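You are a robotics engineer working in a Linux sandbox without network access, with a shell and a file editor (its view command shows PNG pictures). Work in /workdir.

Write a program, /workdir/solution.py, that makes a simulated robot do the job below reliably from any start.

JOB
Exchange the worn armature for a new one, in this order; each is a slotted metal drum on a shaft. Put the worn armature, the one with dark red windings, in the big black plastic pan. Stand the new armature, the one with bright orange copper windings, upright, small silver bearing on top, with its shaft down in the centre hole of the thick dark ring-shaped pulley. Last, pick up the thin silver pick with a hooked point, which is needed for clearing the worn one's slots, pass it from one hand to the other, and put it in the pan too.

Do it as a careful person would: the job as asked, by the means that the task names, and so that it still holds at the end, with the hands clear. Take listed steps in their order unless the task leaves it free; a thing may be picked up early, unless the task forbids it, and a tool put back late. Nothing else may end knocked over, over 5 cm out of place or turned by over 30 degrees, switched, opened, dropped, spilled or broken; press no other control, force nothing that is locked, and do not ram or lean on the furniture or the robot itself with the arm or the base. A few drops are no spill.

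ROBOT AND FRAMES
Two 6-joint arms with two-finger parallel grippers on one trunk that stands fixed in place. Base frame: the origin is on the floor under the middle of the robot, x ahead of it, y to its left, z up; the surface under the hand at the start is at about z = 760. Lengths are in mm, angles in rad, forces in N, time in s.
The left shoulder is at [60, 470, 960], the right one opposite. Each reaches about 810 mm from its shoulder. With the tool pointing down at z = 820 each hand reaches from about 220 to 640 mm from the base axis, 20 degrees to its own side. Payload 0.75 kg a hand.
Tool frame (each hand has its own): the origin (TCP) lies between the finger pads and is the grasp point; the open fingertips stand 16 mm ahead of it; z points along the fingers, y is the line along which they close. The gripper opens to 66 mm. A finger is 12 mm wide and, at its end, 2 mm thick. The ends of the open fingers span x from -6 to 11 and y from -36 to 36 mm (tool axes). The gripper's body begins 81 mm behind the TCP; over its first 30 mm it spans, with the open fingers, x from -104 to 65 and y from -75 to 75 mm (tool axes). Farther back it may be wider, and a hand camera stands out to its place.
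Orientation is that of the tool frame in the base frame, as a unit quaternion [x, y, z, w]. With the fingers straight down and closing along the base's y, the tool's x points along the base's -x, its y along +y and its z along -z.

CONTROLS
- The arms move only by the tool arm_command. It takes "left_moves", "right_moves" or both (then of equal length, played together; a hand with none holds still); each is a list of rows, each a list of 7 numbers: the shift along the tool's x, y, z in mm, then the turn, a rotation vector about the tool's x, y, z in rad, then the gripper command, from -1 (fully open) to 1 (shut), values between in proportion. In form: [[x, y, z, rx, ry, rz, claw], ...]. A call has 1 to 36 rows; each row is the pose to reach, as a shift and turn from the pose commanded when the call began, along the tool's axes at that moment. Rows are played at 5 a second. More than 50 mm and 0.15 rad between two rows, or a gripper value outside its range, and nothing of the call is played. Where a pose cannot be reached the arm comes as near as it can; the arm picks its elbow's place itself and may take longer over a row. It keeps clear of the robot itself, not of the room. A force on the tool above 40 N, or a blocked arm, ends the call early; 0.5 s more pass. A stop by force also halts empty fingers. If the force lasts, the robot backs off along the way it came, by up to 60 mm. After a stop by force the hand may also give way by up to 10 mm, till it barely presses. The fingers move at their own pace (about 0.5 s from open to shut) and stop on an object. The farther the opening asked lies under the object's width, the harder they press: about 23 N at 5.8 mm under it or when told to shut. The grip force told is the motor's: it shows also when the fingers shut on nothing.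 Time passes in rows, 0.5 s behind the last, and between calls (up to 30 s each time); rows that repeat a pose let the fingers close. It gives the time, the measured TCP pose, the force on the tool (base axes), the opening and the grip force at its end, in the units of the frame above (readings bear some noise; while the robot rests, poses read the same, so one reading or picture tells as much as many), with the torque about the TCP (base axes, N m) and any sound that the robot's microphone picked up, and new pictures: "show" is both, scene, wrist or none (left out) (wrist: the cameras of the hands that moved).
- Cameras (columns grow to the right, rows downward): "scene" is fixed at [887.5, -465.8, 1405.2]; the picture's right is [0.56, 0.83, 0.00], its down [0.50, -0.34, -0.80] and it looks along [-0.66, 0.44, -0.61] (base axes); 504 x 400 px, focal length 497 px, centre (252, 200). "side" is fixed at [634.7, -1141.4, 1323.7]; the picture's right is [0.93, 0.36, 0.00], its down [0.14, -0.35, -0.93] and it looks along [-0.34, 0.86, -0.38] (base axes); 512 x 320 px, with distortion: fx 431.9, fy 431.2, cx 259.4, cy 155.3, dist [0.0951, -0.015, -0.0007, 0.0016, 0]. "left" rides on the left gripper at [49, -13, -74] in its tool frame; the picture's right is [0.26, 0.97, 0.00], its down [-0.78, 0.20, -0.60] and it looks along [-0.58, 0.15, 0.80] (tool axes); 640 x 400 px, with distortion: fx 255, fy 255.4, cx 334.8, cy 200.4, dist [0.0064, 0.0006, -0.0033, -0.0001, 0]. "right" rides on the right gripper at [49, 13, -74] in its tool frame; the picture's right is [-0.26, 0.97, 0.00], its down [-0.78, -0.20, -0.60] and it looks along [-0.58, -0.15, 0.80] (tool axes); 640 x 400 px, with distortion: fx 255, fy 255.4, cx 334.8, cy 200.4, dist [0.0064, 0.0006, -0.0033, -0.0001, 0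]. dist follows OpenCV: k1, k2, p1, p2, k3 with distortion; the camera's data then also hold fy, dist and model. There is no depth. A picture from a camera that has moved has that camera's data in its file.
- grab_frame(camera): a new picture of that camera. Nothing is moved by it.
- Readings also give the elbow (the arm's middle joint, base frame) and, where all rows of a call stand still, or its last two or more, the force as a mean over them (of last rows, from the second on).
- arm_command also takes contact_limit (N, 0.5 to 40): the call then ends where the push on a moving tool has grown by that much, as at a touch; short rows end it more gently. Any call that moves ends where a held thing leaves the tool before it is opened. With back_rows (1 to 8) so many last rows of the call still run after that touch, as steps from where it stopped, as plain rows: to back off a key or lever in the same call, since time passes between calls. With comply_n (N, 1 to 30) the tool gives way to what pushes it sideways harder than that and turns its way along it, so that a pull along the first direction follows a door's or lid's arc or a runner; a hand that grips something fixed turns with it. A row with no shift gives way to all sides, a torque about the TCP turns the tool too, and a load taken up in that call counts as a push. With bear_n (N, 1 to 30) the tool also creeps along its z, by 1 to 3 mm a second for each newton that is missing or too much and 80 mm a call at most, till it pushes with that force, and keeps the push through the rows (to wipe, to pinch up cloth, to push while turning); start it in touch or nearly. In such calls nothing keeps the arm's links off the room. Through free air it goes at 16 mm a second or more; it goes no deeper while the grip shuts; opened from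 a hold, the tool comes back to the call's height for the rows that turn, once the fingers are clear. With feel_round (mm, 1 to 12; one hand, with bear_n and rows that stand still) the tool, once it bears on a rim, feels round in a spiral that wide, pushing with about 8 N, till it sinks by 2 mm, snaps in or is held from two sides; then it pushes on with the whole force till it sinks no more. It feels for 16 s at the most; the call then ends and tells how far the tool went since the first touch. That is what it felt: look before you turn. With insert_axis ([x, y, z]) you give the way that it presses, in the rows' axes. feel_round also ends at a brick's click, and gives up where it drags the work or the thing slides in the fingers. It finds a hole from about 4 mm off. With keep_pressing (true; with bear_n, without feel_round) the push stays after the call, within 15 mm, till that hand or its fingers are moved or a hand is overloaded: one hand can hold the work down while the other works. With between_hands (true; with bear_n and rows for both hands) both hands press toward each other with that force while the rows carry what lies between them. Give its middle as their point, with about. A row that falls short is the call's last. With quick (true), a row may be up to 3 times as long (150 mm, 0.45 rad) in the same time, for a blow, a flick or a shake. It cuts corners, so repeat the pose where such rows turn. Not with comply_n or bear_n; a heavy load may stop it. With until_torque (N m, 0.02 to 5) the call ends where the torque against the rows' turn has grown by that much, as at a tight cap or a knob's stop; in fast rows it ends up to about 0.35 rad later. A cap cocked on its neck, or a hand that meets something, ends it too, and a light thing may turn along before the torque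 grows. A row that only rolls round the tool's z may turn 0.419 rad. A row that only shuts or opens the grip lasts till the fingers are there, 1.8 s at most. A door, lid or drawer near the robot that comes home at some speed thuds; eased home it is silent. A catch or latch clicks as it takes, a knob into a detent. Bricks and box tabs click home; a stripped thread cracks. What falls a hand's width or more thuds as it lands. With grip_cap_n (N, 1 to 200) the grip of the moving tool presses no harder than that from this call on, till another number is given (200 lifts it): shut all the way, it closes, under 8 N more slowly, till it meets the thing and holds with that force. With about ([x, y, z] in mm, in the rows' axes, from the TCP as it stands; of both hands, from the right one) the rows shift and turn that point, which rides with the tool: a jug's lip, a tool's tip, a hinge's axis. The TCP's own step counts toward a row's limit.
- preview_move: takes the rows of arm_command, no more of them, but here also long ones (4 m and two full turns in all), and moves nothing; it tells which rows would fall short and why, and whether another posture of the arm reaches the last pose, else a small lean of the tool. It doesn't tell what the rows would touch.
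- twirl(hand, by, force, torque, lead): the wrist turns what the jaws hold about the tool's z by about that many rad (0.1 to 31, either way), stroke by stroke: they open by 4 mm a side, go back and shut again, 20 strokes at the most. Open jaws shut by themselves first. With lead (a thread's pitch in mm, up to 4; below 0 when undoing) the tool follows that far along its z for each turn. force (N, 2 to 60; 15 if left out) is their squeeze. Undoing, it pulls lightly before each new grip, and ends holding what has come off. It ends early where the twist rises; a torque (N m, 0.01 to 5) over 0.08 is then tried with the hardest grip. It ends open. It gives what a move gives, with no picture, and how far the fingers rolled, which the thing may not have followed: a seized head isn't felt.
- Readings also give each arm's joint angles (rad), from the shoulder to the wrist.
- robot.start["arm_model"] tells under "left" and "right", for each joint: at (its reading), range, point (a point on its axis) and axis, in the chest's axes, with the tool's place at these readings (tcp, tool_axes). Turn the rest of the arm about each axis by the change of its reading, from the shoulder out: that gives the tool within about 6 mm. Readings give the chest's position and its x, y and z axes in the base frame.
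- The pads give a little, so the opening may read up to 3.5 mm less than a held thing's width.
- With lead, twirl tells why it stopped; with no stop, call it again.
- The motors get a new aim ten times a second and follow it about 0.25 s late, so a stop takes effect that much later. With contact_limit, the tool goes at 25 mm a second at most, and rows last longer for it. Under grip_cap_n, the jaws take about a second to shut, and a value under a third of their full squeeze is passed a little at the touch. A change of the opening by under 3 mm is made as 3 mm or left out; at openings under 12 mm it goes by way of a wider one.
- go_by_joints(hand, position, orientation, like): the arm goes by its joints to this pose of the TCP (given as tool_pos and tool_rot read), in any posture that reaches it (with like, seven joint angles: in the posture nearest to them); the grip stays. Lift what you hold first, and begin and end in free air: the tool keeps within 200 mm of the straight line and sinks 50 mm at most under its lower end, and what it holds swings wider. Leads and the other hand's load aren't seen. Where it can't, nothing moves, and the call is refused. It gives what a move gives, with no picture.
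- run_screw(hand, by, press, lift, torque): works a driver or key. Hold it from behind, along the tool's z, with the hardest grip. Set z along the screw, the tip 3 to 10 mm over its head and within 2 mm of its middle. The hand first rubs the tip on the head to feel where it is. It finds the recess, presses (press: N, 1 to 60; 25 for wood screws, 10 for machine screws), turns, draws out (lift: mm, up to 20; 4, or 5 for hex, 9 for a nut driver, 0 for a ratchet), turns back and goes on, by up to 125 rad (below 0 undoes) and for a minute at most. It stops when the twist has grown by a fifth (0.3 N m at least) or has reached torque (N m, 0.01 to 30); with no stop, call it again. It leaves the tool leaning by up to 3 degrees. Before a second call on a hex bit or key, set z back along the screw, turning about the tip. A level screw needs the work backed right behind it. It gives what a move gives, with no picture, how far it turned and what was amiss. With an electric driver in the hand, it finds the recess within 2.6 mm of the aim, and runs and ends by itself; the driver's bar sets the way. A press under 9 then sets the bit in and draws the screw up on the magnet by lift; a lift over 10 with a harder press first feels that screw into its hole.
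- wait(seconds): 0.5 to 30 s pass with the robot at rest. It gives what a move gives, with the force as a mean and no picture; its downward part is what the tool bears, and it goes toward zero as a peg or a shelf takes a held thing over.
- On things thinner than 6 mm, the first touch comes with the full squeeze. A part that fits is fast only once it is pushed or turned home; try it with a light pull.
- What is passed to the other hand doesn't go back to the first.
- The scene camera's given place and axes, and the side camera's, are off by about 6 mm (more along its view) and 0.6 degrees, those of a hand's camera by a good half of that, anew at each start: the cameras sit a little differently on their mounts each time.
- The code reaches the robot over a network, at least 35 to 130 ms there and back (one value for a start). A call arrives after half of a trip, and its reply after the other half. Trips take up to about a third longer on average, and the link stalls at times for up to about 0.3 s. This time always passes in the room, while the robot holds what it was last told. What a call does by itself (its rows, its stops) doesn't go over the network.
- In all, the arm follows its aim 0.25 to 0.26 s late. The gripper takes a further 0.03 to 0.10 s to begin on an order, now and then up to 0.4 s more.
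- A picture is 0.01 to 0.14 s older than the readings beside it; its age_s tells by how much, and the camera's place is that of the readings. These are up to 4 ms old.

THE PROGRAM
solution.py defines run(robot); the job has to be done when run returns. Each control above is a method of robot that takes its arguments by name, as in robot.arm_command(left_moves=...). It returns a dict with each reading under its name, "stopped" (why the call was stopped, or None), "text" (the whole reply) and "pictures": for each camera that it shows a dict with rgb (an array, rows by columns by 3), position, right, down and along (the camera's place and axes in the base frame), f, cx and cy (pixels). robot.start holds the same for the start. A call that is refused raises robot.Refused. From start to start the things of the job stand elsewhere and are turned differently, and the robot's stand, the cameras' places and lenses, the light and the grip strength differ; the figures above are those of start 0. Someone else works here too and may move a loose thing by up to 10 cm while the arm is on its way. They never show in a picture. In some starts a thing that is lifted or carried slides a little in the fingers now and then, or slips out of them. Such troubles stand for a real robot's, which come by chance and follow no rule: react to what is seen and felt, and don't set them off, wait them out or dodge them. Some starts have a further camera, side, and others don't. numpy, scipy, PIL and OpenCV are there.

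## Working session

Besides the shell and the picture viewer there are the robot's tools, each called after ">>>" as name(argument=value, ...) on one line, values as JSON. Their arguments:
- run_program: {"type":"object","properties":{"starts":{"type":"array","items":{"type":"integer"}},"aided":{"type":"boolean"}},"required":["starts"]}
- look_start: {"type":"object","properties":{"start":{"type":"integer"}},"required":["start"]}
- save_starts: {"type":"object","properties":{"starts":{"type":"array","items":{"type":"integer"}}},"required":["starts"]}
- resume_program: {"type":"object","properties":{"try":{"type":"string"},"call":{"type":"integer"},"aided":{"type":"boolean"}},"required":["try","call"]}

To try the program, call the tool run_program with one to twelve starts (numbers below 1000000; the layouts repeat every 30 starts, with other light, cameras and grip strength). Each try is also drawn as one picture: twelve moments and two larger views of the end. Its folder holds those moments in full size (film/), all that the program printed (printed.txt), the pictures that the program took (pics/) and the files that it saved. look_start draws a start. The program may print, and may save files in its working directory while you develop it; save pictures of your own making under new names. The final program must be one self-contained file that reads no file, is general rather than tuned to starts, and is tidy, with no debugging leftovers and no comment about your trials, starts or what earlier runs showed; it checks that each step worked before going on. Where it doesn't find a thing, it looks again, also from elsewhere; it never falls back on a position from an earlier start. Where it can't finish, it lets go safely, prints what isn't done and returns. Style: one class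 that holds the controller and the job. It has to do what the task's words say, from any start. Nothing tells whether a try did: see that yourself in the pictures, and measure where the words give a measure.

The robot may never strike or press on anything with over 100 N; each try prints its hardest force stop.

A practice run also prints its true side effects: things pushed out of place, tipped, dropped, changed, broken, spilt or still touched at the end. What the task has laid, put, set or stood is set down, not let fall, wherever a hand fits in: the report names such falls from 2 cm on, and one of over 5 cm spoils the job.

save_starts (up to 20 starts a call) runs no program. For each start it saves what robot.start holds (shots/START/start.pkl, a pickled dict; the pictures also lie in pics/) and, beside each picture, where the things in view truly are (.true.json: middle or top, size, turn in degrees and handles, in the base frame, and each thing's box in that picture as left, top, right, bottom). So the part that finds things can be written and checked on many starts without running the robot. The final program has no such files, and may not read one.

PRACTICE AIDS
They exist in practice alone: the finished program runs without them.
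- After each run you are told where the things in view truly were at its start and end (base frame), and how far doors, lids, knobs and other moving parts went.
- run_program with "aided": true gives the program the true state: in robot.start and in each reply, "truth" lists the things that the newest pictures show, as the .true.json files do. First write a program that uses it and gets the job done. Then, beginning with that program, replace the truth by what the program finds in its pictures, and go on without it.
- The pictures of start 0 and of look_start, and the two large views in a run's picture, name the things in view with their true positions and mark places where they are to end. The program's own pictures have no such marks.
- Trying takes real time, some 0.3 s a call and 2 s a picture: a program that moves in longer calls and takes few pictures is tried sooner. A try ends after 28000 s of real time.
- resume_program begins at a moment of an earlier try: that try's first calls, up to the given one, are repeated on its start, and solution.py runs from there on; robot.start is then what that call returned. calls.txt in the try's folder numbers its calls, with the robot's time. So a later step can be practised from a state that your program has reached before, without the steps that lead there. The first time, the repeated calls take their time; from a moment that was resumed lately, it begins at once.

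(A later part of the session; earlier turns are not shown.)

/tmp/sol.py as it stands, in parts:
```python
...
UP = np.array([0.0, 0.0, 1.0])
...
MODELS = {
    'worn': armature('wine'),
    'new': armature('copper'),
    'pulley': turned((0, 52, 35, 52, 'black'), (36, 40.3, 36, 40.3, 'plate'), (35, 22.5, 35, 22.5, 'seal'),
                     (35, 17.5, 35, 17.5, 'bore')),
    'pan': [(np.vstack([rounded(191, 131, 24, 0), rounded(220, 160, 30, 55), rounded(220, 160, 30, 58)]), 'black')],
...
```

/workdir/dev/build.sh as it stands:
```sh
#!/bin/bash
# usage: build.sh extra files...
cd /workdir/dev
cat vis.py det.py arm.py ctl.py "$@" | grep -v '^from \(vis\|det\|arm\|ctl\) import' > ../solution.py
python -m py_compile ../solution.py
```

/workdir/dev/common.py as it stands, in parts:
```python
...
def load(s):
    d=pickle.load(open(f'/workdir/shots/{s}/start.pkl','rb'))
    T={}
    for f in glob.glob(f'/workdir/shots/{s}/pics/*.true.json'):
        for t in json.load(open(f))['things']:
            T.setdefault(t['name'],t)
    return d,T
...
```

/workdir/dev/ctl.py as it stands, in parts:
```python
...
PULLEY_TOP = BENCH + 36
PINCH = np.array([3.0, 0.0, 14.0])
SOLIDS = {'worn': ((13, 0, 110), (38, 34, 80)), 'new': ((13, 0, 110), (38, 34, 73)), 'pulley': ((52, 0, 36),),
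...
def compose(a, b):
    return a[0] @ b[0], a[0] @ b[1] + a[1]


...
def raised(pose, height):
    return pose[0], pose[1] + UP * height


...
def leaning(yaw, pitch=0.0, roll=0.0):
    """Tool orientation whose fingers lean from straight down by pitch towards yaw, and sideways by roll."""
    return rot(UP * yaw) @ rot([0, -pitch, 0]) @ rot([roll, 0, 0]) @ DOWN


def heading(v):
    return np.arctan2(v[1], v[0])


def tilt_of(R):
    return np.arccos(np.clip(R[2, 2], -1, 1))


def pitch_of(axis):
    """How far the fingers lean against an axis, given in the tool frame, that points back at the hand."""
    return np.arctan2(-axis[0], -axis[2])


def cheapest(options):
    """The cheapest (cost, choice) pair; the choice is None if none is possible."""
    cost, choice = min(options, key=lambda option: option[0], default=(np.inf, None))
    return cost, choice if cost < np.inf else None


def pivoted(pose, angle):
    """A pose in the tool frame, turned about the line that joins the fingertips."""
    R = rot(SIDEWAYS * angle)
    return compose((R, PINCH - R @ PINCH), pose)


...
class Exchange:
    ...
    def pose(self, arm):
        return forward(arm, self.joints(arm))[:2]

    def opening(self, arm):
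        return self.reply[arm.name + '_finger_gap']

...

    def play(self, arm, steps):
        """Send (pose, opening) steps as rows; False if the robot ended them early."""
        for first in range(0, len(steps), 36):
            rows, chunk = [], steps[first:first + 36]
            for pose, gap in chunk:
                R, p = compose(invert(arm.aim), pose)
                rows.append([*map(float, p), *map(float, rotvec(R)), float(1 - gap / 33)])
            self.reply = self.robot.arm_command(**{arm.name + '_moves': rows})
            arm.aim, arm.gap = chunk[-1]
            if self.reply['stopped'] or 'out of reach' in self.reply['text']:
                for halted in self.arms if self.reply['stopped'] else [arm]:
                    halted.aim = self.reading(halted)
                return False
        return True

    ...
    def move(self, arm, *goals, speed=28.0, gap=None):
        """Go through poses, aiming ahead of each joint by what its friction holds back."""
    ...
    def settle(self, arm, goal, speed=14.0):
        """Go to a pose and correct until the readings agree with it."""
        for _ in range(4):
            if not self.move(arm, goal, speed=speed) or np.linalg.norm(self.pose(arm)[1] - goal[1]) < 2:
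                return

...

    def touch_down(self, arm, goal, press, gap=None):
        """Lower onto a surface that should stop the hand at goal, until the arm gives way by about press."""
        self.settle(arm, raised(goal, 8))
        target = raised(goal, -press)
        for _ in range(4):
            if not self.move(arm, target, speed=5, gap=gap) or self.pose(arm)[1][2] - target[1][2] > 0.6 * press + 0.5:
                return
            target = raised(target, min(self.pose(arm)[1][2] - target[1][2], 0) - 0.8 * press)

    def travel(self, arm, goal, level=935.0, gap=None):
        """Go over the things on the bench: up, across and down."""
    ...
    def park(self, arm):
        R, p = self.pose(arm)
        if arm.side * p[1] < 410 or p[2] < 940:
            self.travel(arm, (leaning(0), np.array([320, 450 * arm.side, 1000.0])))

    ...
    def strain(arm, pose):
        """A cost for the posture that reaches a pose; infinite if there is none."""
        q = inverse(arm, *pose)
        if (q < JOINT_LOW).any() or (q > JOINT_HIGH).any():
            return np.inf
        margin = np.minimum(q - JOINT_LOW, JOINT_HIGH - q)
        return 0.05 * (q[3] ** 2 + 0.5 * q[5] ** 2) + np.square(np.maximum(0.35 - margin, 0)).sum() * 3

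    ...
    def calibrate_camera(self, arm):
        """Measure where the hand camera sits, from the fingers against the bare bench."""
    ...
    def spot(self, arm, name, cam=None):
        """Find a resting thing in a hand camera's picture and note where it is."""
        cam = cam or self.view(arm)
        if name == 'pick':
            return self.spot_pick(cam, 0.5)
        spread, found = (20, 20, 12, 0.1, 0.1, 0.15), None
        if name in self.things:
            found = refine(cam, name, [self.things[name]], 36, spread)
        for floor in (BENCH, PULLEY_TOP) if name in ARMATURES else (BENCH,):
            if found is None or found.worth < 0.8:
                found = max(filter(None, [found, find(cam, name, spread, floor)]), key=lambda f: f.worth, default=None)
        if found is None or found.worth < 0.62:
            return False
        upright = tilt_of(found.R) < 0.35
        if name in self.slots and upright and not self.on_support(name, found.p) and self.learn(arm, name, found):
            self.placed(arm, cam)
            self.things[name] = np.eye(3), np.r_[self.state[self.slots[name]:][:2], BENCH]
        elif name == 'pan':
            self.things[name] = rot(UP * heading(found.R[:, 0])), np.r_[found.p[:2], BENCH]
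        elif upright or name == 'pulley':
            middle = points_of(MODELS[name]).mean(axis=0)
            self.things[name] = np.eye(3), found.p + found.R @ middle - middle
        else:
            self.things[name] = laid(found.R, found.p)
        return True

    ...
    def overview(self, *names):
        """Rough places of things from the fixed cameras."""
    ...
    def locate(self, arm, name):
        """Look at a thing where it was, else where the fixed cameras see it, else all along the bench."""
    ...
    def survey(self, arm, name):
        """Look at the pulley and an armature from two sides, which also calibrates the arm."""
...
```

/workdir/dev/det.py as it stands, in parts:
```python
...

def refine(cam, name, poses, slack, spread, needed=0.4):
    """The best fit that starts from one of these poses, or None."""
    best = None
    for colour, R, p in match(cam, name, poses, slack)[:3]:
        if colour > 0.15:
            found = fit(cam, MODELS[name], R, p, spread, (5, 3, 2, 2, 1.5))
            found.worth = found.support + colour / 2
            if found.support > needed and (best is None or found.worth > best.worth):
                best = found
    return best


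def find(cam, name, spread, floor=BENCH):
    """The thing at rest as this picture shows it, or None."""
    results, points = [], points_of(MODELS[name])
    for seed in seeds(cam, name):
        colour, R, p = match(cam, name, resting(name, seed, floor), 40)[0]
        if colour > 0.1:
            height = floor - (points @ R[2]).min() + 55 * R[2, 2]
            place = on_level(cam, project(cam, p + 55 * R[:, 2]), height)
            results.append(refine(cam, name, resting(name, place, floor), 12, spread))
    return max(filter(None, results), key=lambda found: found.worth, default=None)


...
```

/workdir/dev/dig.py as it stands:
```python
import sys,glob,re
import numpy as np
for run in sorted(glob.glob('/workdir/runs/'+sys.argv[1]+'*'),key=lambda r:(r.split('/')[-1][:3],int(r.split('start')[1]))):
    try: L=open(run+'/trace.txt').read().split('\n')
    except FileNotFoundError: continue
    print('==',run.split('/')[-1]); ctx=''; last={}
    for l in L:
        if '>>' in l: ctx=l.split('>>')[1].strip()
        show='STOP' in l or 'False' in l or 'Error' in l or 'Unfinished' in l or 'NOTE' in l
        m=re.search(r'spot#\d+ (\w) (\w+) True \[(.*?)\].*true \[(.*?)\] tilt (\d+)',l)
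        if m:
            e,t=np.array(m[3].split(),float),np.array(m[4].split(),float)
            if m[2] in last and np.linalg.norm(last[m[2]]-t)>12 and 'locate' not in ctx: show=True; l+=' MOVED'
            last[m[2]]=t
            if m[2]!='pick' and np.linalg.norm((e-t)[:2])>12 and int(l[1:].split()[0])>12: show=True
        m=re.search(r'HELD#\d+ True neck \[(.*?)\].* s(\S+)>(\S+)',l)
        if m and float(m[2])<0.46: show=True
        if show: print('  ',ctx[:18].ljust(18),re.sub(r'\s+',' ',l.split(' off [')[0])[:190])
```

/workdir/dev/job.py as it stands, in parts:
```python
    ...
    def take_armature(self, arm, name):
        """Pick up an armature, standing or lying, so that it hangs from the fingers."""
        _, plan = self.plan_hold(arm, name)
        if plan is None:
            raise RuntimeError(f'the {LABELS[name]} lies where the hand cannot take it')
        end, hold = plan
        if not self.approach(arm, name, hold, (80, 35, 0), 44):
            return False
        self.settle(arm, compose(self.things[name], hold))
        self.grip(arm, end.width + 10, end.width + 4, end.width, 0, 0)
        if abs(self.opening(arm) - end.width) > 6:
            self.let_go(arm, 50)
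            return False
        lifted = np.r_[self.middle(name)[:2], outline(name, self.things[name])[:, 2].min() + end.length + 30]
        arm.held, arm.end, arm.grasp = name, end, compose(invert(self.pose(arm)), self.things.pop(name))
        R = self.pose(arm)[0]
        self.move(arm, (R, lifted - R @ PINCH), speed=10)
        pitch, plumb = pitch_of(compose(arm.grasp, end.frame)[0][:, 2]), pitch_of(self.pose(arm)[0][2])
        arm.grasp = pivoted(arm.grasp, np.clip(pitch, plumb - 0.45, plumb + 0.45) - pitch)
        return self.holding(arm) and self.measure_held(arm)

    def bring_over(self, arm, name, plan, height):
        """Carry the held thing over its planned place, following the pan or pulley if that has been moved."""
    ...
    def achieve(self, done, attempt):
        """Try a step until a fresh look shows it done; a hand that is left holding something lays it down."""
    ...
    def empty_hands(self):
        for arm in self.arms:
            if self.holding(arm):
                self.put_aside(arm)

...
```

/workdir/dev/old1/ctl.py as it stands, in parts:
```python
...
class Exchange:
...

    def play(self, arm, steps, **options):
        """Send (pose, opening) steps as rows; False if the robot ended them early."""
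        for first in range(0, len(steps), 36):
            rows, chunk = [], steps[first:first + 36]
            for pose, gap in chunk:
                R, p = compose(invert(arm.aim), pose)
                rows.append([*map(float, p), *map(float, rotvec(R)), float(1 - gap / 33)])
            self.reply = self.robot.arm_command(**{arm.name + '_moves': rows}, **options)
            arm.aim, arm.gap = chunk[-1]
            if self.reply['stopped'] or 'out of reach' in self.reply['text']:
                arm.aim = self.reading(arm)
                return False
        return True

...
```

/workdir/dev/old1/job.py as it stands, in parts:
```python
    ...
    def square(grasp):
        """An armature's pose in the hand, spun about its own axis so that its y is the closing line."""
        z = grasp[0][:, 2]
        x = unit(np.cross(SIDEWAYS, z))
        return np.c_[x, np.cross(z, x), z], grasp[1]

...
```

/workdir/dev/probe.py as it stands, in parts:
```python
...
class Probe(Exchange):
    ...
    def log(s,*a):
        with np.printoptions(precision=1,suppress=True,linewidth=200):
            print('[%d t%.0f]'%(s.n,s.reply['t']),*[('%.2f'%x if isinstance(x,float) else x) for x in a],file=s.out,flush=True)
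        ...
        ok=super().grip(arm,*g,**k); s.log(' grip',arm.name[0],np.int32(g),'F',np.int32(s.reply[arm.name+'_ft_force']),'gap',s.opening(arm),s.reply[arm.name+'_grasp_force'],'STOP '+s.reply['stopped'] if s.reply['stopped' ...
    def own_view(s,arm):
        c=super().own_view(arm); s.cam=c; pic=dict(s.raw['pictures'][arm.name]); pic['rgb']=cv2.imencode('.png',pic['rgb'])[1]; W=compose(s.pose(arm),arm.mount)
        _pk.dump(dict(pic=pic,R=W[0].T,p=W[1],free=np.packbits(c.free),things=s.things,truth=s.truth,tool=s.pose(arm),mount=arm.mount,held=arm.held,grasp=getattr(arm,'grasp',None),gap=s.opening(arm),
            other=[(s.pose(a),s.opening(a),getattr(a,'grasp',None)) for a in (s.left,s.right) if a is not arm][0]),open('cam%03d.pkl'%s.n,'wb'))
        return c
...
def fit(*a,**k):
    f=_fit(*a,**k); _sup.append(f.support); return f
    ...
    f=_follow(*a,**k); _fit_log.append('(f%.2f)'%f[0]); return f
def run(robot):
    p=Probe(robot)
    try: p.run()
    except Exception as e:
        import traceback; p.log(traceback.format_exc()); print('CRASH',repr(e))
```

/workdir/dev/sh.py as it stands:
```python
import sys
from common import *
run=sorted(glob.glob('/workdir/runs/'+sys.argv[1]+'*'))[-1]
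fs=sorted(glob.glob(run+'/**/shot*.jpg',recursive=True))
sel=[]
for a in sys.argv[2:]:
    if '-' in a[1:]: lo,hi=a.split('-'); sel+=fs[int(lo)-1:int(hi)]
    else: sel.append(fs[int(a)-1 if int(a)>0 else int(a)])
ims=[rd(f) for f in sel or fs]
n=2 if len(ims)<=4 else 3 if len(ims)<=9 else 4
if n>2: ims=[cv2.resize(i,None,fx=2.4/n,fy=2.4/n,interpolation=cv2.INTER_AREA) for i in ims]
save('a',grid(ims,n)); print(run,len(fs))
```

```bash
cd /workdir/dev; python dig.py 010_start12 | head -60; grep -n "" ../runs/010_start12/trace.txt | sed -n '75,175p' | cut -c1-230
```

```text
== 010_start12
   survey left new    [47 t86] spot#16 l new False [306.9 32.7 814.7] tilt 0 az 0 (-) (-) (-) true [305 43 815] tilt 0 yaw 121.0
   take_armature left [55 t99] spot#21 l new False [310.3 44.4 815. ] tilt 0 az 0 (-) (-) (-) true [345 81 800] tilt 73 yaw 132.0
   take_armature left [56 t101] << take_armature False
   take_armature left [72 t132] HELD#26 True neck [-0.1 0.6 14.2] pitch 22 roll 0.1 c [336.1 61.1 852.2] tilt 27 s0.11>0.19 true [331 71 895] tilt 123 yaw 140.0
   carry left         [77 t145] HELD#27 True neck [-0.1 0.6 14.2] pitch 22 roll 0.1 c [471.6 -45.3 872.3] tilt 5 s0.14>0.22 true [481 -62 899] tilt 81 yaw 36.0
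   carry left         [78 t146] move l [464 -37 920] err [ 0.6 1.8 -5.7] 0.6 F [-4 4 -2] gap 26.00 STOP stopped in row 4 (left hand): the force on the tool passed its limit at 40 N (the readings are from after th
   carry left         [79 t148] move l [464 -37 920] err [ 1. 1. -1.1] 0.4 F [ 6 -8 0] gap 26.00 STOP stopped in row 5 (left hand): the force on the tool passed its limit at 40 N (the readings are from after the 
   lower_into_pulley  [80 t149] move l [464 -37 910] err [1.5 0.4 4. ] 0.1 F [-6 8 -3] gap 26.00 STOP stopped in row 2 (left hand): the force on the tool passed its limit at 40 N (the readings are from after the 
   lower_into_pulley  [82 t151] HELD#28 True neck [-0.1 0.6 14.2] pitch 22 roll 0.1 c [472.6 -45. 869.1] tilt 6 s0.16>0.23 true [483 -61 896] tilt 81 yaw 37.0
   locate left new    [94 t169] spot#29 l new False [475.9 -49.3 807.2] tilt 7 az 117 (-) (s0.48 w0.56) (-) true [462 -48 829] tilt 118 yaw 74.0
   overview new       [97 t172] spot#30 l new True [478.5 -51.5 820.8] tilt 118 az 156 (-) (-) (s0.53 w0.64) true [462 -48 829] tilt 118 yaw 74.0
   take_armature left [99 t176] spot#31 l new False [478.5 -51.5 820.8] tilt 118 az 156 (s0.44 w0.62) (-) (-) (s0.44 w0.60) (-) true [462 -48 829] tilt 118 yaw 74.0
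   take_armature left [100 t180] << take_armature False
   take_armature left [110 t196] spot#35 l new False [469.6 -48.5 831.6] tilt 119 az 160 (s0.45 w0.59) (-) (-) (-) (-) (-) (-) true [462 -48 829] tilt 118 yaw 74.0
   take_armature left [111 t200] << take_armature False
   take_armature left [122 t217] spot#39 l new False [469.8 -48.4 831.8] tilt 119 az 160 (-) (-) (-) (-) (-) (-) (-) true [462 -48 829] tilt 118 yaw 74.0
   take_armature left [123 t220] << take_armature False
   take_armature left [131 t237] spot#43 l new False [470.3 -48.7 832.2] tilt 119 az 160 (-) (-) (-) (-) (-) (-) (-) true [462 -48 829] tilt 118 yaw 74.0
   take_armature left [132 t240] << take_armature False
   take_armature left [142 t257] spot#47 l new False [469.5 -48.3 831.3] tilt 119 az 160 (-) (-) (-) (-) (-) (-) (-) true [462 -48 829] tilt 118 yaw 74.0
   take_armature left [143 t261] << take_armature False
   take_armature left [151 t276] spot#51 l new False [469.6 -48.6 831.4] tilt 119 az 160 (-) (-) (-) (-) (-) (-) (-) true [462 -48 829] tilt 118 yaw 74.0
   take_armature left [152 t279] << take_armature False
75:[51 t93] spot#19 l pulley True [473.8 -48.3 790. ] tilt 0 az 0 (s0.79 w1.16) true [470 -50 778] tilt 0 yaw -90.0 off [ 0.2 -0.3 -0.3 -1.5 -1.   3.5]
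76:[51 t93] >> new_seated
77:[51 t93] >> locate left new
78:[52 t95]  move l [300  44 978] err [0.8 1.3 5. ] 0.7 F [ 12 -21   2] gap 60.10 
79:[53 t95] spot#20 l new True [310.3  44.4 815. ] tilt 0 az 0 (s0.72 w1.02) true [305  43 815] tilt 0 yaw 121.0 off [ 0.2 -0.3 -0.2 -1.4 -1.4  3.2]
80:[53 t95] << new_seated no
81:[53 t95] >> seat_new
82:[53 t95] >> take_armature left new
83:[54 t99]  move l [261  58 926] err [-0.2  0.1  3.3] 0.8 F [ 1 -2  7] gap 44.00 
84:[55 t99] spot#21 l new False [310.3  44.4 815. ] tilt 0 az 0 (-) (-) (-) true [345  81 800] tilt 73 yaw 132.0 off [ 0.2 -0.3 -0.2 -1.4 -1.4  3.2]
85:[56 t101]  move l [245  64 954] err [-0.6  1.8  2.2] 0.2 F [ 1  2 -9] gap 44.00 
86:[56 t101] << take_armature False
87:[56 t101] >> new_seated
88:[56 t101] >> locate left new
89:[57 t104]  move l [305  43 978] err [-0.8 -0.1  2.8] 0.6 F [-12  19  -6] gap 60.10 
90:[58 t104] spot#22 l new True [322.   55.6 797.8] tilt 123 az -136 (-) (s0.71 w1.03) true [317  54 796] tilt 125 yaw 140.0 off [ 0.2 -0.3 -0.2 -1.4 -1.4  3.2]
91:[58 t104] << new_seated no
92:[58 t104] >> seat_new
93:[58 t104] >> take_armature left new
94:[59 t112]  move l [245   7 844] err [ 1.1  1.2 -4.8] 0.5 F [ 0 -2  4] gap 44.00 
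95:[60 t112] spot#23 l new True [324.6  55.8 800. ] tilt 126 az -134 (s0.58 w0.81) true [317  54 796] tilt 125 yaw 140.0 off [ 0.2 -0.3 -0.2 -1.4 -1.4  3.2]
96:[61 t114]  move l [277  21 812] err [ 0.2 -1.8  1.6] 0.6 F [-1  7  5] gap 44.00 
97:[62 t115]  move l [277  21 812] err [ 1.4 -0.2 -0.8] 0.2 F [-2  7  3] gap 44.00 
98:[63 t115] spot#24 l new True [324.   55.3 800.3] tilt 126 az -134 (s0.53 w0.73) (s0.43 w0.65) (-) (-) (-) true [317  54 796] tilt 125 yaw 140.0 off [ 0.2 -0.3 -0.2 -1.4 -1.4  3.2]
99:[64 t118]  move l [300  34 790] err [-0.1 -2.3  1.9] 0.3 F [ 0 -6  4] gap 44.00 
100:[65 t119]  move l [300  34 790] err [ 0.2 -0.4  0.4] 0.2 F [  2 -17  -6] gap 44.00 
101:[66 t119] spot#25 l new True [323.3  54.5 799.9] tilt 125 az -134 (s0.49 w0.64) (-) (-) (-) (-) (-) (-) true [317  54 796] tilt 125 yaw 140.0 off [ 0.2 -0.3 -0.2 -1.4 -1.4  3.2]
102:[67 t123]  move l [299  33 790] err [ 0.6  1.5 -2.5] 0.2 F [  3 -23 -10] gap 44.00 
103:[68 t124]  move l [299  33 790] err [ 0.9 -0.4 -0.3] 0.1 F [ 0  4 -7] gap 44.00 
104:[69 t125]  grip l [36 30 26  0  0] F [ 0  3 -2] gap 26.30 31.90 
105:[70 t129]  move l [315  50 891] err [-2.  -1.4 -1.9] 0.6 F [  7 -24 -11] gap 26.30 
106:[72 t132] HELD#26 True neck [-0.1  0.6 14.2] pitch 22 roll 0.1 c [336.1  61.1 852.2] tilt 27 s0.11>0.19 true [331  71 895] tilt 123 yaw 140.0
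107:[72 t132] << take_armature True
108:[72 t132] >> rehang left
109:[72 t132] << rehang True
110:[72 t132] >> bring_over left pulley
111:[72 t132] >> carry left
112:[74 t143]  move l [464 -37 920] err [ 0.5 -0.4 -2.2] 0.4 F [0 0 0] gap 26.00 
113:[74 t143] << carry True
114:[75 t143] unshifted pulley s0.82 true [470 -50 778] tilt 0 yaw -90.0
115:[77 t145] HELD#27 True neck [-0.1  0.6 14.2] pitch 22 roll 0.1 c [471.6 -45.3 872.3] tilt 5 s0.14>0.22 true [481 -62 899] tilt 81 yaw 36.0
116:[77 t145] >> carry left
117:[78 t146]  move l [464 -37 920] err [ 0.6  1.8 -5.7] 0.6 F [-4  4 -2] gap 26.00 STOP stopped in row 4 (left hand): the force on the tool passed its limit at 40 N (the readings are from after the stop); the commanded pose is no
118:[79 t148]  move l [464 -37 920] err [ 1.   1.  -1.1] 0.4 F [ 6 -8  0] gap 26.00 STOP stopped in row 5 (left hand): the force on the tool passed its limit at 40 N (the readings are from after the stop); the commanded pose is no
119:[79 t148] << carry True
120:[79 t148] >> lower_into_pulley left
121:[80 t149]  move l [464 -37 910] err [1.5 0.4 4. ] 0.1 F [-6  8 -3] gap 26.00 STOP stopped in row 2 (left hand): the force on the tool passed its limit at 40 N (the readings are from after the stop); the commanded pose is now t
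122:[82 t151] HELD#28 True neck [-0.1  0.6 14.2] pitch 22 roll 0.1 c [472.6 -45.  869.1] tilt 6 s0.16>0.23 true [483 -61 896] tilt 81 yaw 37.0
123:[83 t152]  move l [464 -37 906] err [0.5 0.9 2.8] 0.2 F [ 5 -5  2] gap 26.00 
124:[84 t153]  move l [464 -37 906] err [-0.4  0.   0.3] 0.3 F [ 5 -5  2] gap 26.00 
125:[85 t155]  move l [464 -37 879] err [-0.5 -1.2  0.5] 0.2 F [ 4 -6  2] gap 26.00 
126:[85 t155] >> touch_down left
127:[86 t156]  move l [464 -37 870] err [-0.4 -0.6  1. ] 0.5 F [ 3 -6  2] gap 26.00 
128:[87 t158]  move l [464 -37 854] err [ 0.5  0.3 -0.3] 0.3 F [ 3 -4  2] gap 26.00 
129:[88 t160]  move l [464 -37 847] err [ 2.2 -1.7  4.5] 0.8 F [-19  26   0] gap 26.00 
130:[89 t161]  move l [464 -37 841] err [ 3.7 -3.1 10.2] 1.5 F [0 0 7] gap 26.00 
131:[89 t161] << lower_into_pulley True
132:[89 t161] >> let_go left
133:[91 t164]  grip l [29 44 44] F [-2  1  0] gap 44.20 0.10 
134:[92 t166]  move l [449 -17 903] err [ 1.7 -1.3  7.5] 1.1 F [ 17 -20  -1] gap 44.20 
135:[92 t166] >> new_seated
136:[92 t166] >> locate left new
137:[93 t169]  move l [416 -18 956] err [-1.7  1.5  4.8] 0.4 F [-14  25  -6] gap 60.20 
138:[94 t169] spot#29 l new False [475.9 -49.3 807.2] tilt 7 az 117 (-) (s0.48 w0.56) (-) true [462 -48 829] tilt 118 yaw 74.0 off [ 0.2 -0.3 -0.2 -1.4 -1.4  3.2]
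139:[94 t169] >> overview new
140:[96 t172]  move l [375 -39 946] err [ 1.2 -0.3 -0.5] 0.2 F [-10  26  -5] gap 60.20 
141:[97 t172] spot#30 l new True [478.5 -51.5 820.8] tilt 118 az 156 (-) (-) (s0.53 w0.64) true [462 -48 829] tilt 118 yaw 74.0 off [ 0.2 -0.3 -0.2 -1.4 -1.4  3.2]
142:[97 t172] << new_seated no
143:[97 t172] >> seat_new
144:[97 t172] >> take_armature left new
145:[98 t176]  move l [400 -16 876] err [ 0.7 -0.1  5. ] 0.9 F [ 2 -4  5] gap 44.20 
146:[99 t176] spot#31 l new False [478.5 -51.5 820.8] tilt 118 az 156 (s0.44 w0.62) (-) (-) (s0.44 w0.60) (-) true [462 -48 829] tilt 118 yaw 74.0 off [ 0.2 -0.3 -0.2 -1.4 -1.4  3.2]
147:[100 t180]  move l [383  -8 903] err [0.8 0.5 5.7] 1.1 F [  9 -17  -5] gap 44.20 
148:[100 t180] << take_armature False
149:[100 t180] >> new_seated
150:[100 t180] >> locate left new
151:[101 t182]  move l [418 -20 970] err [-3.5 -0.6  3.3] 0.5 F [-16  25  -8] gap 60.20 
152:[102 t182] spot#32 l new True [471.  -49.9 824.5] tilt 118 az 159 (s0.60 w0.70) (-) (-) true [462 -48 829] tilt 118 yaw 74.0 off [ 0.2 -0.3 -0.2 -1.4 -1.4  3.2]
153:[102 t182] << new_seated no
154:[102 t182] >> seat_new
155:[102 t182] >> take_armature left new
156:[103 t187]  move l [390 -20 878] err [ 1.4 -1.5  5.5] 0.5 F [ 2 -5  6] gap 44.20 
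157:[104 t187] spot#33 l new True [469.6 -48.1 831.4] tilt 120 az 159 (s0.53 w0.73) (-) (s0.44 w0.63) true [462 -48 829] tilt 118 yaw 74.0 off [ 0.2 -0.3 -0.2 -1.4 -1.4  3.2]
158:[105 t190]  move l [416 -28 850] err [-0.8 -2.1  2.1] 0.3 F [-10  16   4] gap 44.20 
159:[106 t190]  move l [416 -28 850] err [ 1.  -2.8  3.1] 0.9 F [ 2 -4  4] gap 44.20 
160:[107 t191]  move l [416 -28 850] err [ 1.  -0.   0.5] 0.4 F [ 2 -3  4] gap 44.20 
161:[108 t191] spot#34 l new True [469.6 -48.5 831.6] tilt 119 az 160 (s0.57 w0.74) (-) (-) (s0.40 w0.63) (-) (-) (-) true [462 -48 829] tilt 118 yaw 74.0 off [ 0.2 -0.3 -0.2 -1.4 -1.4  3.2]
162:[109 t196]  move l [438 -37 825] err [ 0.6 -0.3  1.2] 0.3 F [-10  19   4] gap 44.20 
163:[110 t196] spot#35 l new False [469.6 -48.5 831.6] tilt 119 az 160 (s0.45 w0.59) (-) (-) (-) (-) (-) (-) true [462 -48 829] tilt 118 yaw 74.0 off [ 0.2 -0.3 -0.2 -1.4 -1.4  3.2]
164:[111 t200]  move l [420 -30 848] err [ 3.2 -2.2  9.1] 1.0 F [ 11 -20  -7] gap 44.20 
165:[111 t200] << take_armature False
166:[111 t200] >> new_seated
167:[111 t200] >> locate left new
168:[112 t203]  move l [410 -17 980] err [-2.2 -1.2  3.5] 0.7 F [-16  24  -8] gap 60.20 
169:[113 t203] spot#36 l new True [466.4 -47.2 829. ] tilt 116 az 159 (s0.59 w0.69) (s0.41 w0.53) (-) true [462 -48 829] tilt 118 yaw 74.0 off [ 0.2 -0.3 -0.2 -1.4 -1.4  3.2]
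170:[113 t203] << new_seated no
171:[113 t203] >> seat_new
172:[113 t203] >> take_armature left new
173:[114 t207]  move l [388 -18 887] err [-0.1 -0.9  6.4] 1.0 F [ 1 -5  5] gap 44.20 
174:[115 t207] spot#37 l new True [470.4 -48.  829.9] tilt 121 az 160 (s0.48 w0.64) (-) (s0.45 w0.62) true [462 -48 829] tilt 118 yaw 74.0 off [ 0.2 -0.3 -0.2 -1.4 -1.4  3.2]
175:[116 t210]  move l [416 -28 848] err [ 0.9  1.2 -1.6] 0.4 F [-8 16  5] gap 44.20 
```

```bash
cd /workdir/dev; python sh.py 010_start12 19-34
```

```text
/workdir/runs/010_start12 52
```

View /workdir/view/a.png

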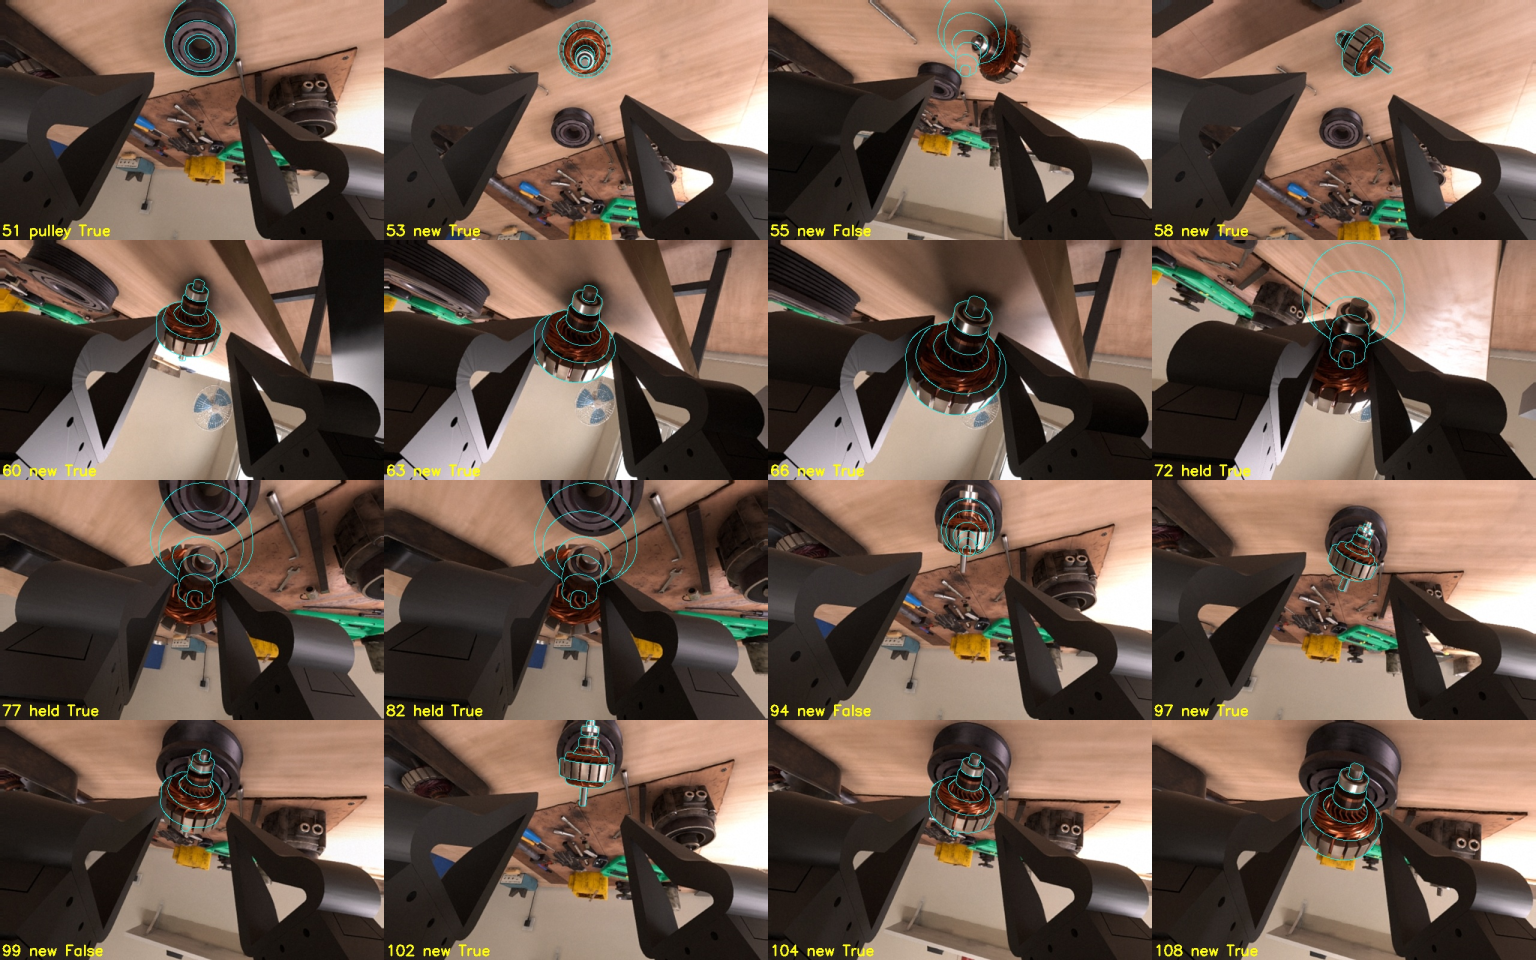

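```bash
cd /workdir/dev
grep -h "HELD" ../runs/009_*/trace.txt ../runs/010_*/trace.txt | awk '{print}' | sed 's/.*neck//' | cut -c1-120 | awk 'NR%3==0' | head -30; ls -la --time-style=full-iso ../runs/010_start*/trace.txt; head -5 ../runs/010_start12/calls.txt | cut -c1-300; ls ../runs/010_start12 | grep -v "shot\|cam"
python - <<'E'
from common import *
for s in range(30):
    d,T=load(s); print(s,[np.int32(T[n]['centre'][:2]).tolist() if n in T else None for n in ('armature','new armature','pulley','drain pan','hook pick')])
E
```

```text
 [ 3.  -0.2 15.8] pitch 6 roll -0.4 c [330.8 315.5 846.3] tilt 1 s0.60>0.60 true [333 314 846] tilt 1 yaw -53.0
 [ 3.  -0.1 11.4] pitch 11 roll -0.3 c [433.  -33.  839.2] tilt 0 s0.54>0.54 true [423 -34 838] tilt 1 yaw 0.0
 [ 2.8 -0.2 12.6] pitch 6 roll -0.1 c [424.2 105.6 877.5] tilt 0 s0.57>0.57 true [419 103 877] tilt 1 yaw -107.0
 [ 3.3 -0.1 13.6] pitch 6 roll -0.1 c [ 370.8 -384.4  902.9] tilt 16 s0.55>0.55 true [ 363 -382  902] tilt 16 yaw 125.0
 [ 5.4 -0.1 13.6] pitch 29 roll -0.0 c [473.4 -44.6 863.6] tilt 0 s0.46>0.47 true [470 -48 864] tilt 1 yaw 57.0
 [ 3.  -0.3 12.9] pitch 6 roll -0.3 c [361.7 247.7 845.8] tilt 1 s0.55>0.55 true [363 242 845] tilt 0 yaw 6.0
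 [ 3.7 -0.1 13.1] pitch 5 roll 0.1 c [ 433.8 -231.5  841.1] tilt 0 s0.42>0.47 true [ 428 -240  841] tilt 1 yaw -179.0
 [ 1.8  0.  15.1] pitch 37 roll 0.1 c [432.1 -96.7 882.8] tilt 0 s0.48>0.48 true [421 -99 882] tilt 3 yaw 15.0
 [ 5.1  0.  12.3] pitch 5 roll 0.2 c [ 415.2 -273.8  909. ] tilt 14 s0.56>0.56 true [ 409 -278  908] tilt 15 yaw -36.0
 [ 3.7 -0.1 13.9] pitch 12 roll -0.4 c [470.1  60.9 868.6] tilt 1 s0.57>0.57 true [471  47 867] tilt 1 yaw 114.0
 [ 3.2 -0.1 13. ] pitch 5 roll -0.3 c [448.7 275.1 844.9] tilt 1 s0.56>0.56 true [439 276 845] tilt 0 yaw -32.0
 [ 3.  -0.  12.3] pitch 5 roll -0.1 c [ 505.6 -158.3  838.9] tilt 0 s0.55>0.55 true [ 510 -165  838] tilt 1 yaw 4.0
 [ 1.3  0.2 12.6] pitch 36 roll -0.3 c [402.8 142.  847.3] tilt 2 s0.53>0.53 true [393 145 847] tilt 1 yaw 131.0
 [ 3.2 -0.1 12.4] pitch 17 roll -0.1 c [499.9 -81.6 834.6] tilt 1 s0.49>0.49 true [486 -78 834] tilt 1 yaw -1.0
 [ 3.8 -0.2 13.5] pitch 11 roll 0.2 c [473.1  57.2 870.7] tilt 1 s0.57>0.57 true [466  53 869] tilt 1 yaw 88.0
 [ 3.3 -0.  12. ] pitch 5 roll 0.2 c [ 311.6 -359.1  903.2] tilt 15 s0.51>0.51 true [ 315 -363  903] tilt 15 yaw 0.0
 [ 2.9  0.  13.5] pitch 18 roll -0.4 c [419.1   3.6 867.2] tilt 0 s0.47>0.47 true [418   4 867] tilt 1 yaw -51.0
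 [-0.1  0.6 14.2] pitch 22 roll 0.1 c [336.1  61.1 852.2] tilt 27 s0.11>0.19 true [331  71 895] tilt 123 yaw 140.0
 [ 2.6 -0.2 10.1] pitch 5 roll -0.2 c [ 487.9 -143.1  848.5] tilt 0 s0.57>0.57 true [ 488 -147  848] tilt 0 yaw 0.0
 [ 4.  -0.  14.9] pitch 17 roll -0.3 c [400.5 178.7 843.7] tilt 0 s0.56>0.56 true [398 179 844] tilt 0 yaw 29.0
 [ 2.3 -0.1 13. ] pitch 6 roll 0.0 c [ 378.6 -218.8  844.4] tilt 1 s0.57>0.57 true [ 372 -227  845] tilt 0 yaw 169.0
 [ 3.5  0.1 17.3] pitch 30 roll 0.3 c [477.7 -40.4 871. ] tilt 1 s0.50>0.50 true [472 -45 871] tilt 0 yaw 152.0
-rw-r--r-- 1 agent agent 15017 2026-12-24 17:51:07.932373795 +0000 ../runs/010_start10/trace.txt
-rw-r--r-- 1 agent agent 13954 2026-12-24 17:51:22.442282399 +0000 ../runs/010_start11/trace.txt
-rw-r--r-- 1 agent agent 19201 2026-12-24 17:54:13.953796858 +0000 ../runs/010_start12/trace.txt
-rw-r--r-- 1 agent agent 15558 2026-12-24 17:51:18.567356122 +0000 ../runs/010_start13/trace.txt
-rw-r--r-- 1 agent agent 15133 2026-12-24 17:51:16.010282128 +0000 ../runs/010_start9/trace.txt
1 0.1 s grab_frame
2 8.7 s arm_command
3 8.7 s grab_frame
4 13.2 s arm_command
5 13.3 s grab_frame
calls.txt
film
film.png
lags.txt
pics
printed.txt
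solution.py
trace.txt
0 [[409, -88], [329, 314], [420, 50], [332, -273], [310, -19]]
1 [[423, -33], [357, 238], [420, 100], [287, -233], [295, -32]]
2 [[438, -172], [337, 91], [470, -50], [374, -364], [331, -94]]
3 [[503, -97], [366, 290], [470, 50], [408, -324], [318, 79]]
4 [[437, -55], [361, 243], [420, 100], [344, -217], [250, 6]]
5 [[428, -242], [414, 25], [420, -100], [339, -415], [291, -86]]
6 [[409, -60], [419, 224], [470, 50], [424, -275], [289, -85]]
7 [[382, -10], [435, 275], [420, 100], [342, -192], [265, 29]]
8 [[510, -165], [393, 147], [470, -50], [469, -396], [327, -40]]
9 [[371, -228], [459, 141], [470, -50], [350, -419], [287, 19]]
10 [[488, -74], [368, 288], [470, 50], [369, -271], [342, -58]]
11 [[297, -144], [359, 141], [420, 0], [320, -358], [254, -65]]
12 [[451, -177], [305, 43], [470, -50], [424, -385], [332, -90]]
13 [[487, -147], [402, 180], [470, 50], [335, -202], [341, -29]]
14 [[320, -9], [317, 284], [420, 100], [340, -237], [253, 73]]
15 [[346, -116], [390, 263], [420, 0], [322, -325], [273, 85]]
16 [[473, -97], [408, 276], [470, 50], [414, -271], [388, 37]]
17 [[423, -33], [271, 190], [420, 100], [360, -277], [317, 5]]
18 [[355, -118], [344, 191], [420, 0], [351, -369], [302, 59]]
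19 [[399, -72], [393, 308], [470, 50], [395, -332], [321, -38]]
20 [[437, -227], [415, 152], [420, -100], [342, -442], [262, -28]]
21 [[481, -170], [373, 116], [470, -50], [380, -351], [315, -105]]
22 [[423, -95], [348, 270], [470, 50], [433, -303], [367, 39]]
23 [[483, -107], [359, 193], [470, 50], [445, -319], [295, -71]]
24 [[403, -87], [420, 209], [420, 50], [349, -284], [289, -73]]
25 [[436, -72], [362, 274], [470, 50], [337, -262], [292, 49]]
26 [[482, -172], [373, 55], [470, -50], [385, -441], [362, -105]]
27 [[462, -15], [343, 302], [420, 100], [356, -277], [267, -29]]
28 [[433, -61], [385, 322], [470, 50], [369, -245], [323, 189]]
29 [[445, -27], [358, 375], [420, 100], [329, -294], [315, 102]]
```

```bash
cd /workdir/dev; python - <<'E'
import re
c=open('ctl.py').read()
c=c.replace('''    def play(self, arm, steps):''','''    def play(self, arm, steps, **options):''')
c=c.replace('''self.robot.arm_command(**{arm.name + '_moves': rows})''','''self.robot.arm_command(**{arm.name + '_moves': rows}, **options)''')
c=c.replace('''    def touch_down(self''','''    def squeeze(self, arm, force):
        self.play(arm, [(arm.aim, 0)] * 3, grip_cap_n=force)

    def touch_down(self''')
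c=c.replace('''        return 0.05 * (q[3] ** 2 + 0.5 * q[5] ** 2) + np.square(np.maximum(0.35 - margin, 0)).sum() * 3''',
'''        stretch = max(1.05 - q[2], 0)
        return 0.05 * (q[3] ** 2 + 0.5 * q[5] ** 2) + 3 * np.square(np.maximum(0.35 - margin, 0)).sum() + 5 * stretch ** 2''')
c=c.replace('''            found = refine(cam, name, [self.things[name]], 36, spread)
''','''            still = fit(cam, MODELS[name], *self.things[name], spread)
            still.worth = still.support + 0.18
            found = best_of(still, refine(cam, name, [self.things[name]], 36, spread))
''')
c=c.replace('''max(filter(None, [found, find(cam, name, spread, floor)]), key=lambda f: f.worth, default=None)''','''best_of(found, find(cam, name, spread, floor))''')
c=c.replace('''PINCH = np.array''','''LOOSE, FIRM = 12, 200
PINCH = np.array''')
open('ctl.py','w').write(c)
d=open('det.py').read()
d=d.replace('''def refine(''','''def best_of(*fits):
    return max(filter(None, fits), key=lambda found: found.worth, default=None)


def refine(''')
d=d.replace('''    return max(filter(None, results), key=lambda found: found.worth, default=None)''','''    return best_of(*results)''')
open('det.py','w').write(d)
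j=open('job.py').read()
j=j.replace('''        R = self.pose(arm)[0]
        self.move(arm, (R, lifted - R @ PINCH), speed=10)
''','''        R = self.pose(arm)[0]
        if lying:
            self.squeeze(arm, LOOSE)
        self.move(arm, (R, lifted - R @ PINCH), speed=10)
        if lying:
            self.squeeze(arm, FIRM)
''')
j=j.replace('''        lifted = np.r_[self.middle''','''        lying = tilt_of(self.things[name][0]) > 0.35
        lifted = np.r_[self.middle''')
j=j.replace('''        pitch, plumb = pitch_of(compose(arm.grasp, end.frame)[0][:, 2]), pitch_of(self.pose(arm)[0][2])
        arm.grasp = pivoted(arm.grasp, np.clip(pitch, plumb - 0.45, plumb + 0.45) - pitch)
''','')
open('job.py','w').write(j)
p=open('probe.py').read()
p=p.replace('''    def own_view(s,arm):''','''    def squeeze(s,arm,f):
        super().squeeze(arm,f); s.log(' squeeze',f,'gap',s.opening(arm),s.reply[arm.name+'_grasp_force'])
    def own_view(s,arm):''')
p=p.replace('''def run(robot):
    p=Probe(robot)
    try: p.run()
''','''def run(robot):
    p=Probe(robot)
    try: globals().get('experiment',Probe.run)(p)
''')
open('probe.py','w').write(p)
E
cat > x_topple.py <<'E'
def topple(s,arm,name,angle):
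    s.locate(arm,name)
    R,p=s.things[name]; d=np.array([np.cos(angle),np.sin(angle),0]); top=p+UP*99
    s.log('TOPPLE',name,np.degrees(angle))
    _,tool=cheapest([(a*a+s.strain(arm,(leaning(heading(p-arm.shoulder),a),top)),leaning(heading(p-arm.shoulder),a)) for a in np.arange(0,0.8,0.1)])
    s.travel(arm,(tool,top-d*38-tool@PINCH),gap=0); s.settle(arm,(tool,top-d*34-tool@PINCH))
    s.move(arm,(tool,top+d*12-tool@PINCH),speed=45)
    s.move(arm,raised(s.pose(arm),90)); s.robot.wait(seconds=2)
def experiment(s):
    rng=np.random.default_rng(int(abs(s.reply['left_tool_pos'][0])*10))
    s.overview('worn','new','pulley','pan')
    for arm in s.arms: s.calibrate_camera(arm)
    s.survey(s.right,'worn'); s.overview('pick')
    try:
        topple(s,s.right,'worn',rng.uniform(0,6.28))
        s.achieve(s.worn_binned,s.bin_worn); print('worn ok')
    except RuntimeError as e: print('worn',e); s.empty_hands()
    s.survey(s.left,'new')
    try:
        topple(s,s.left,'new',rng.uniform(0,6.28))
        s.achieve(s.new_seated,s.seat_new); print('new ok')
    except RuntimeError as e: print('new',e); s.empty_hands()
    for arm in s.arms: s.park(arm)
E
./build.sh job.py probe.py x_topple.py
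```

```text
(no output)
```

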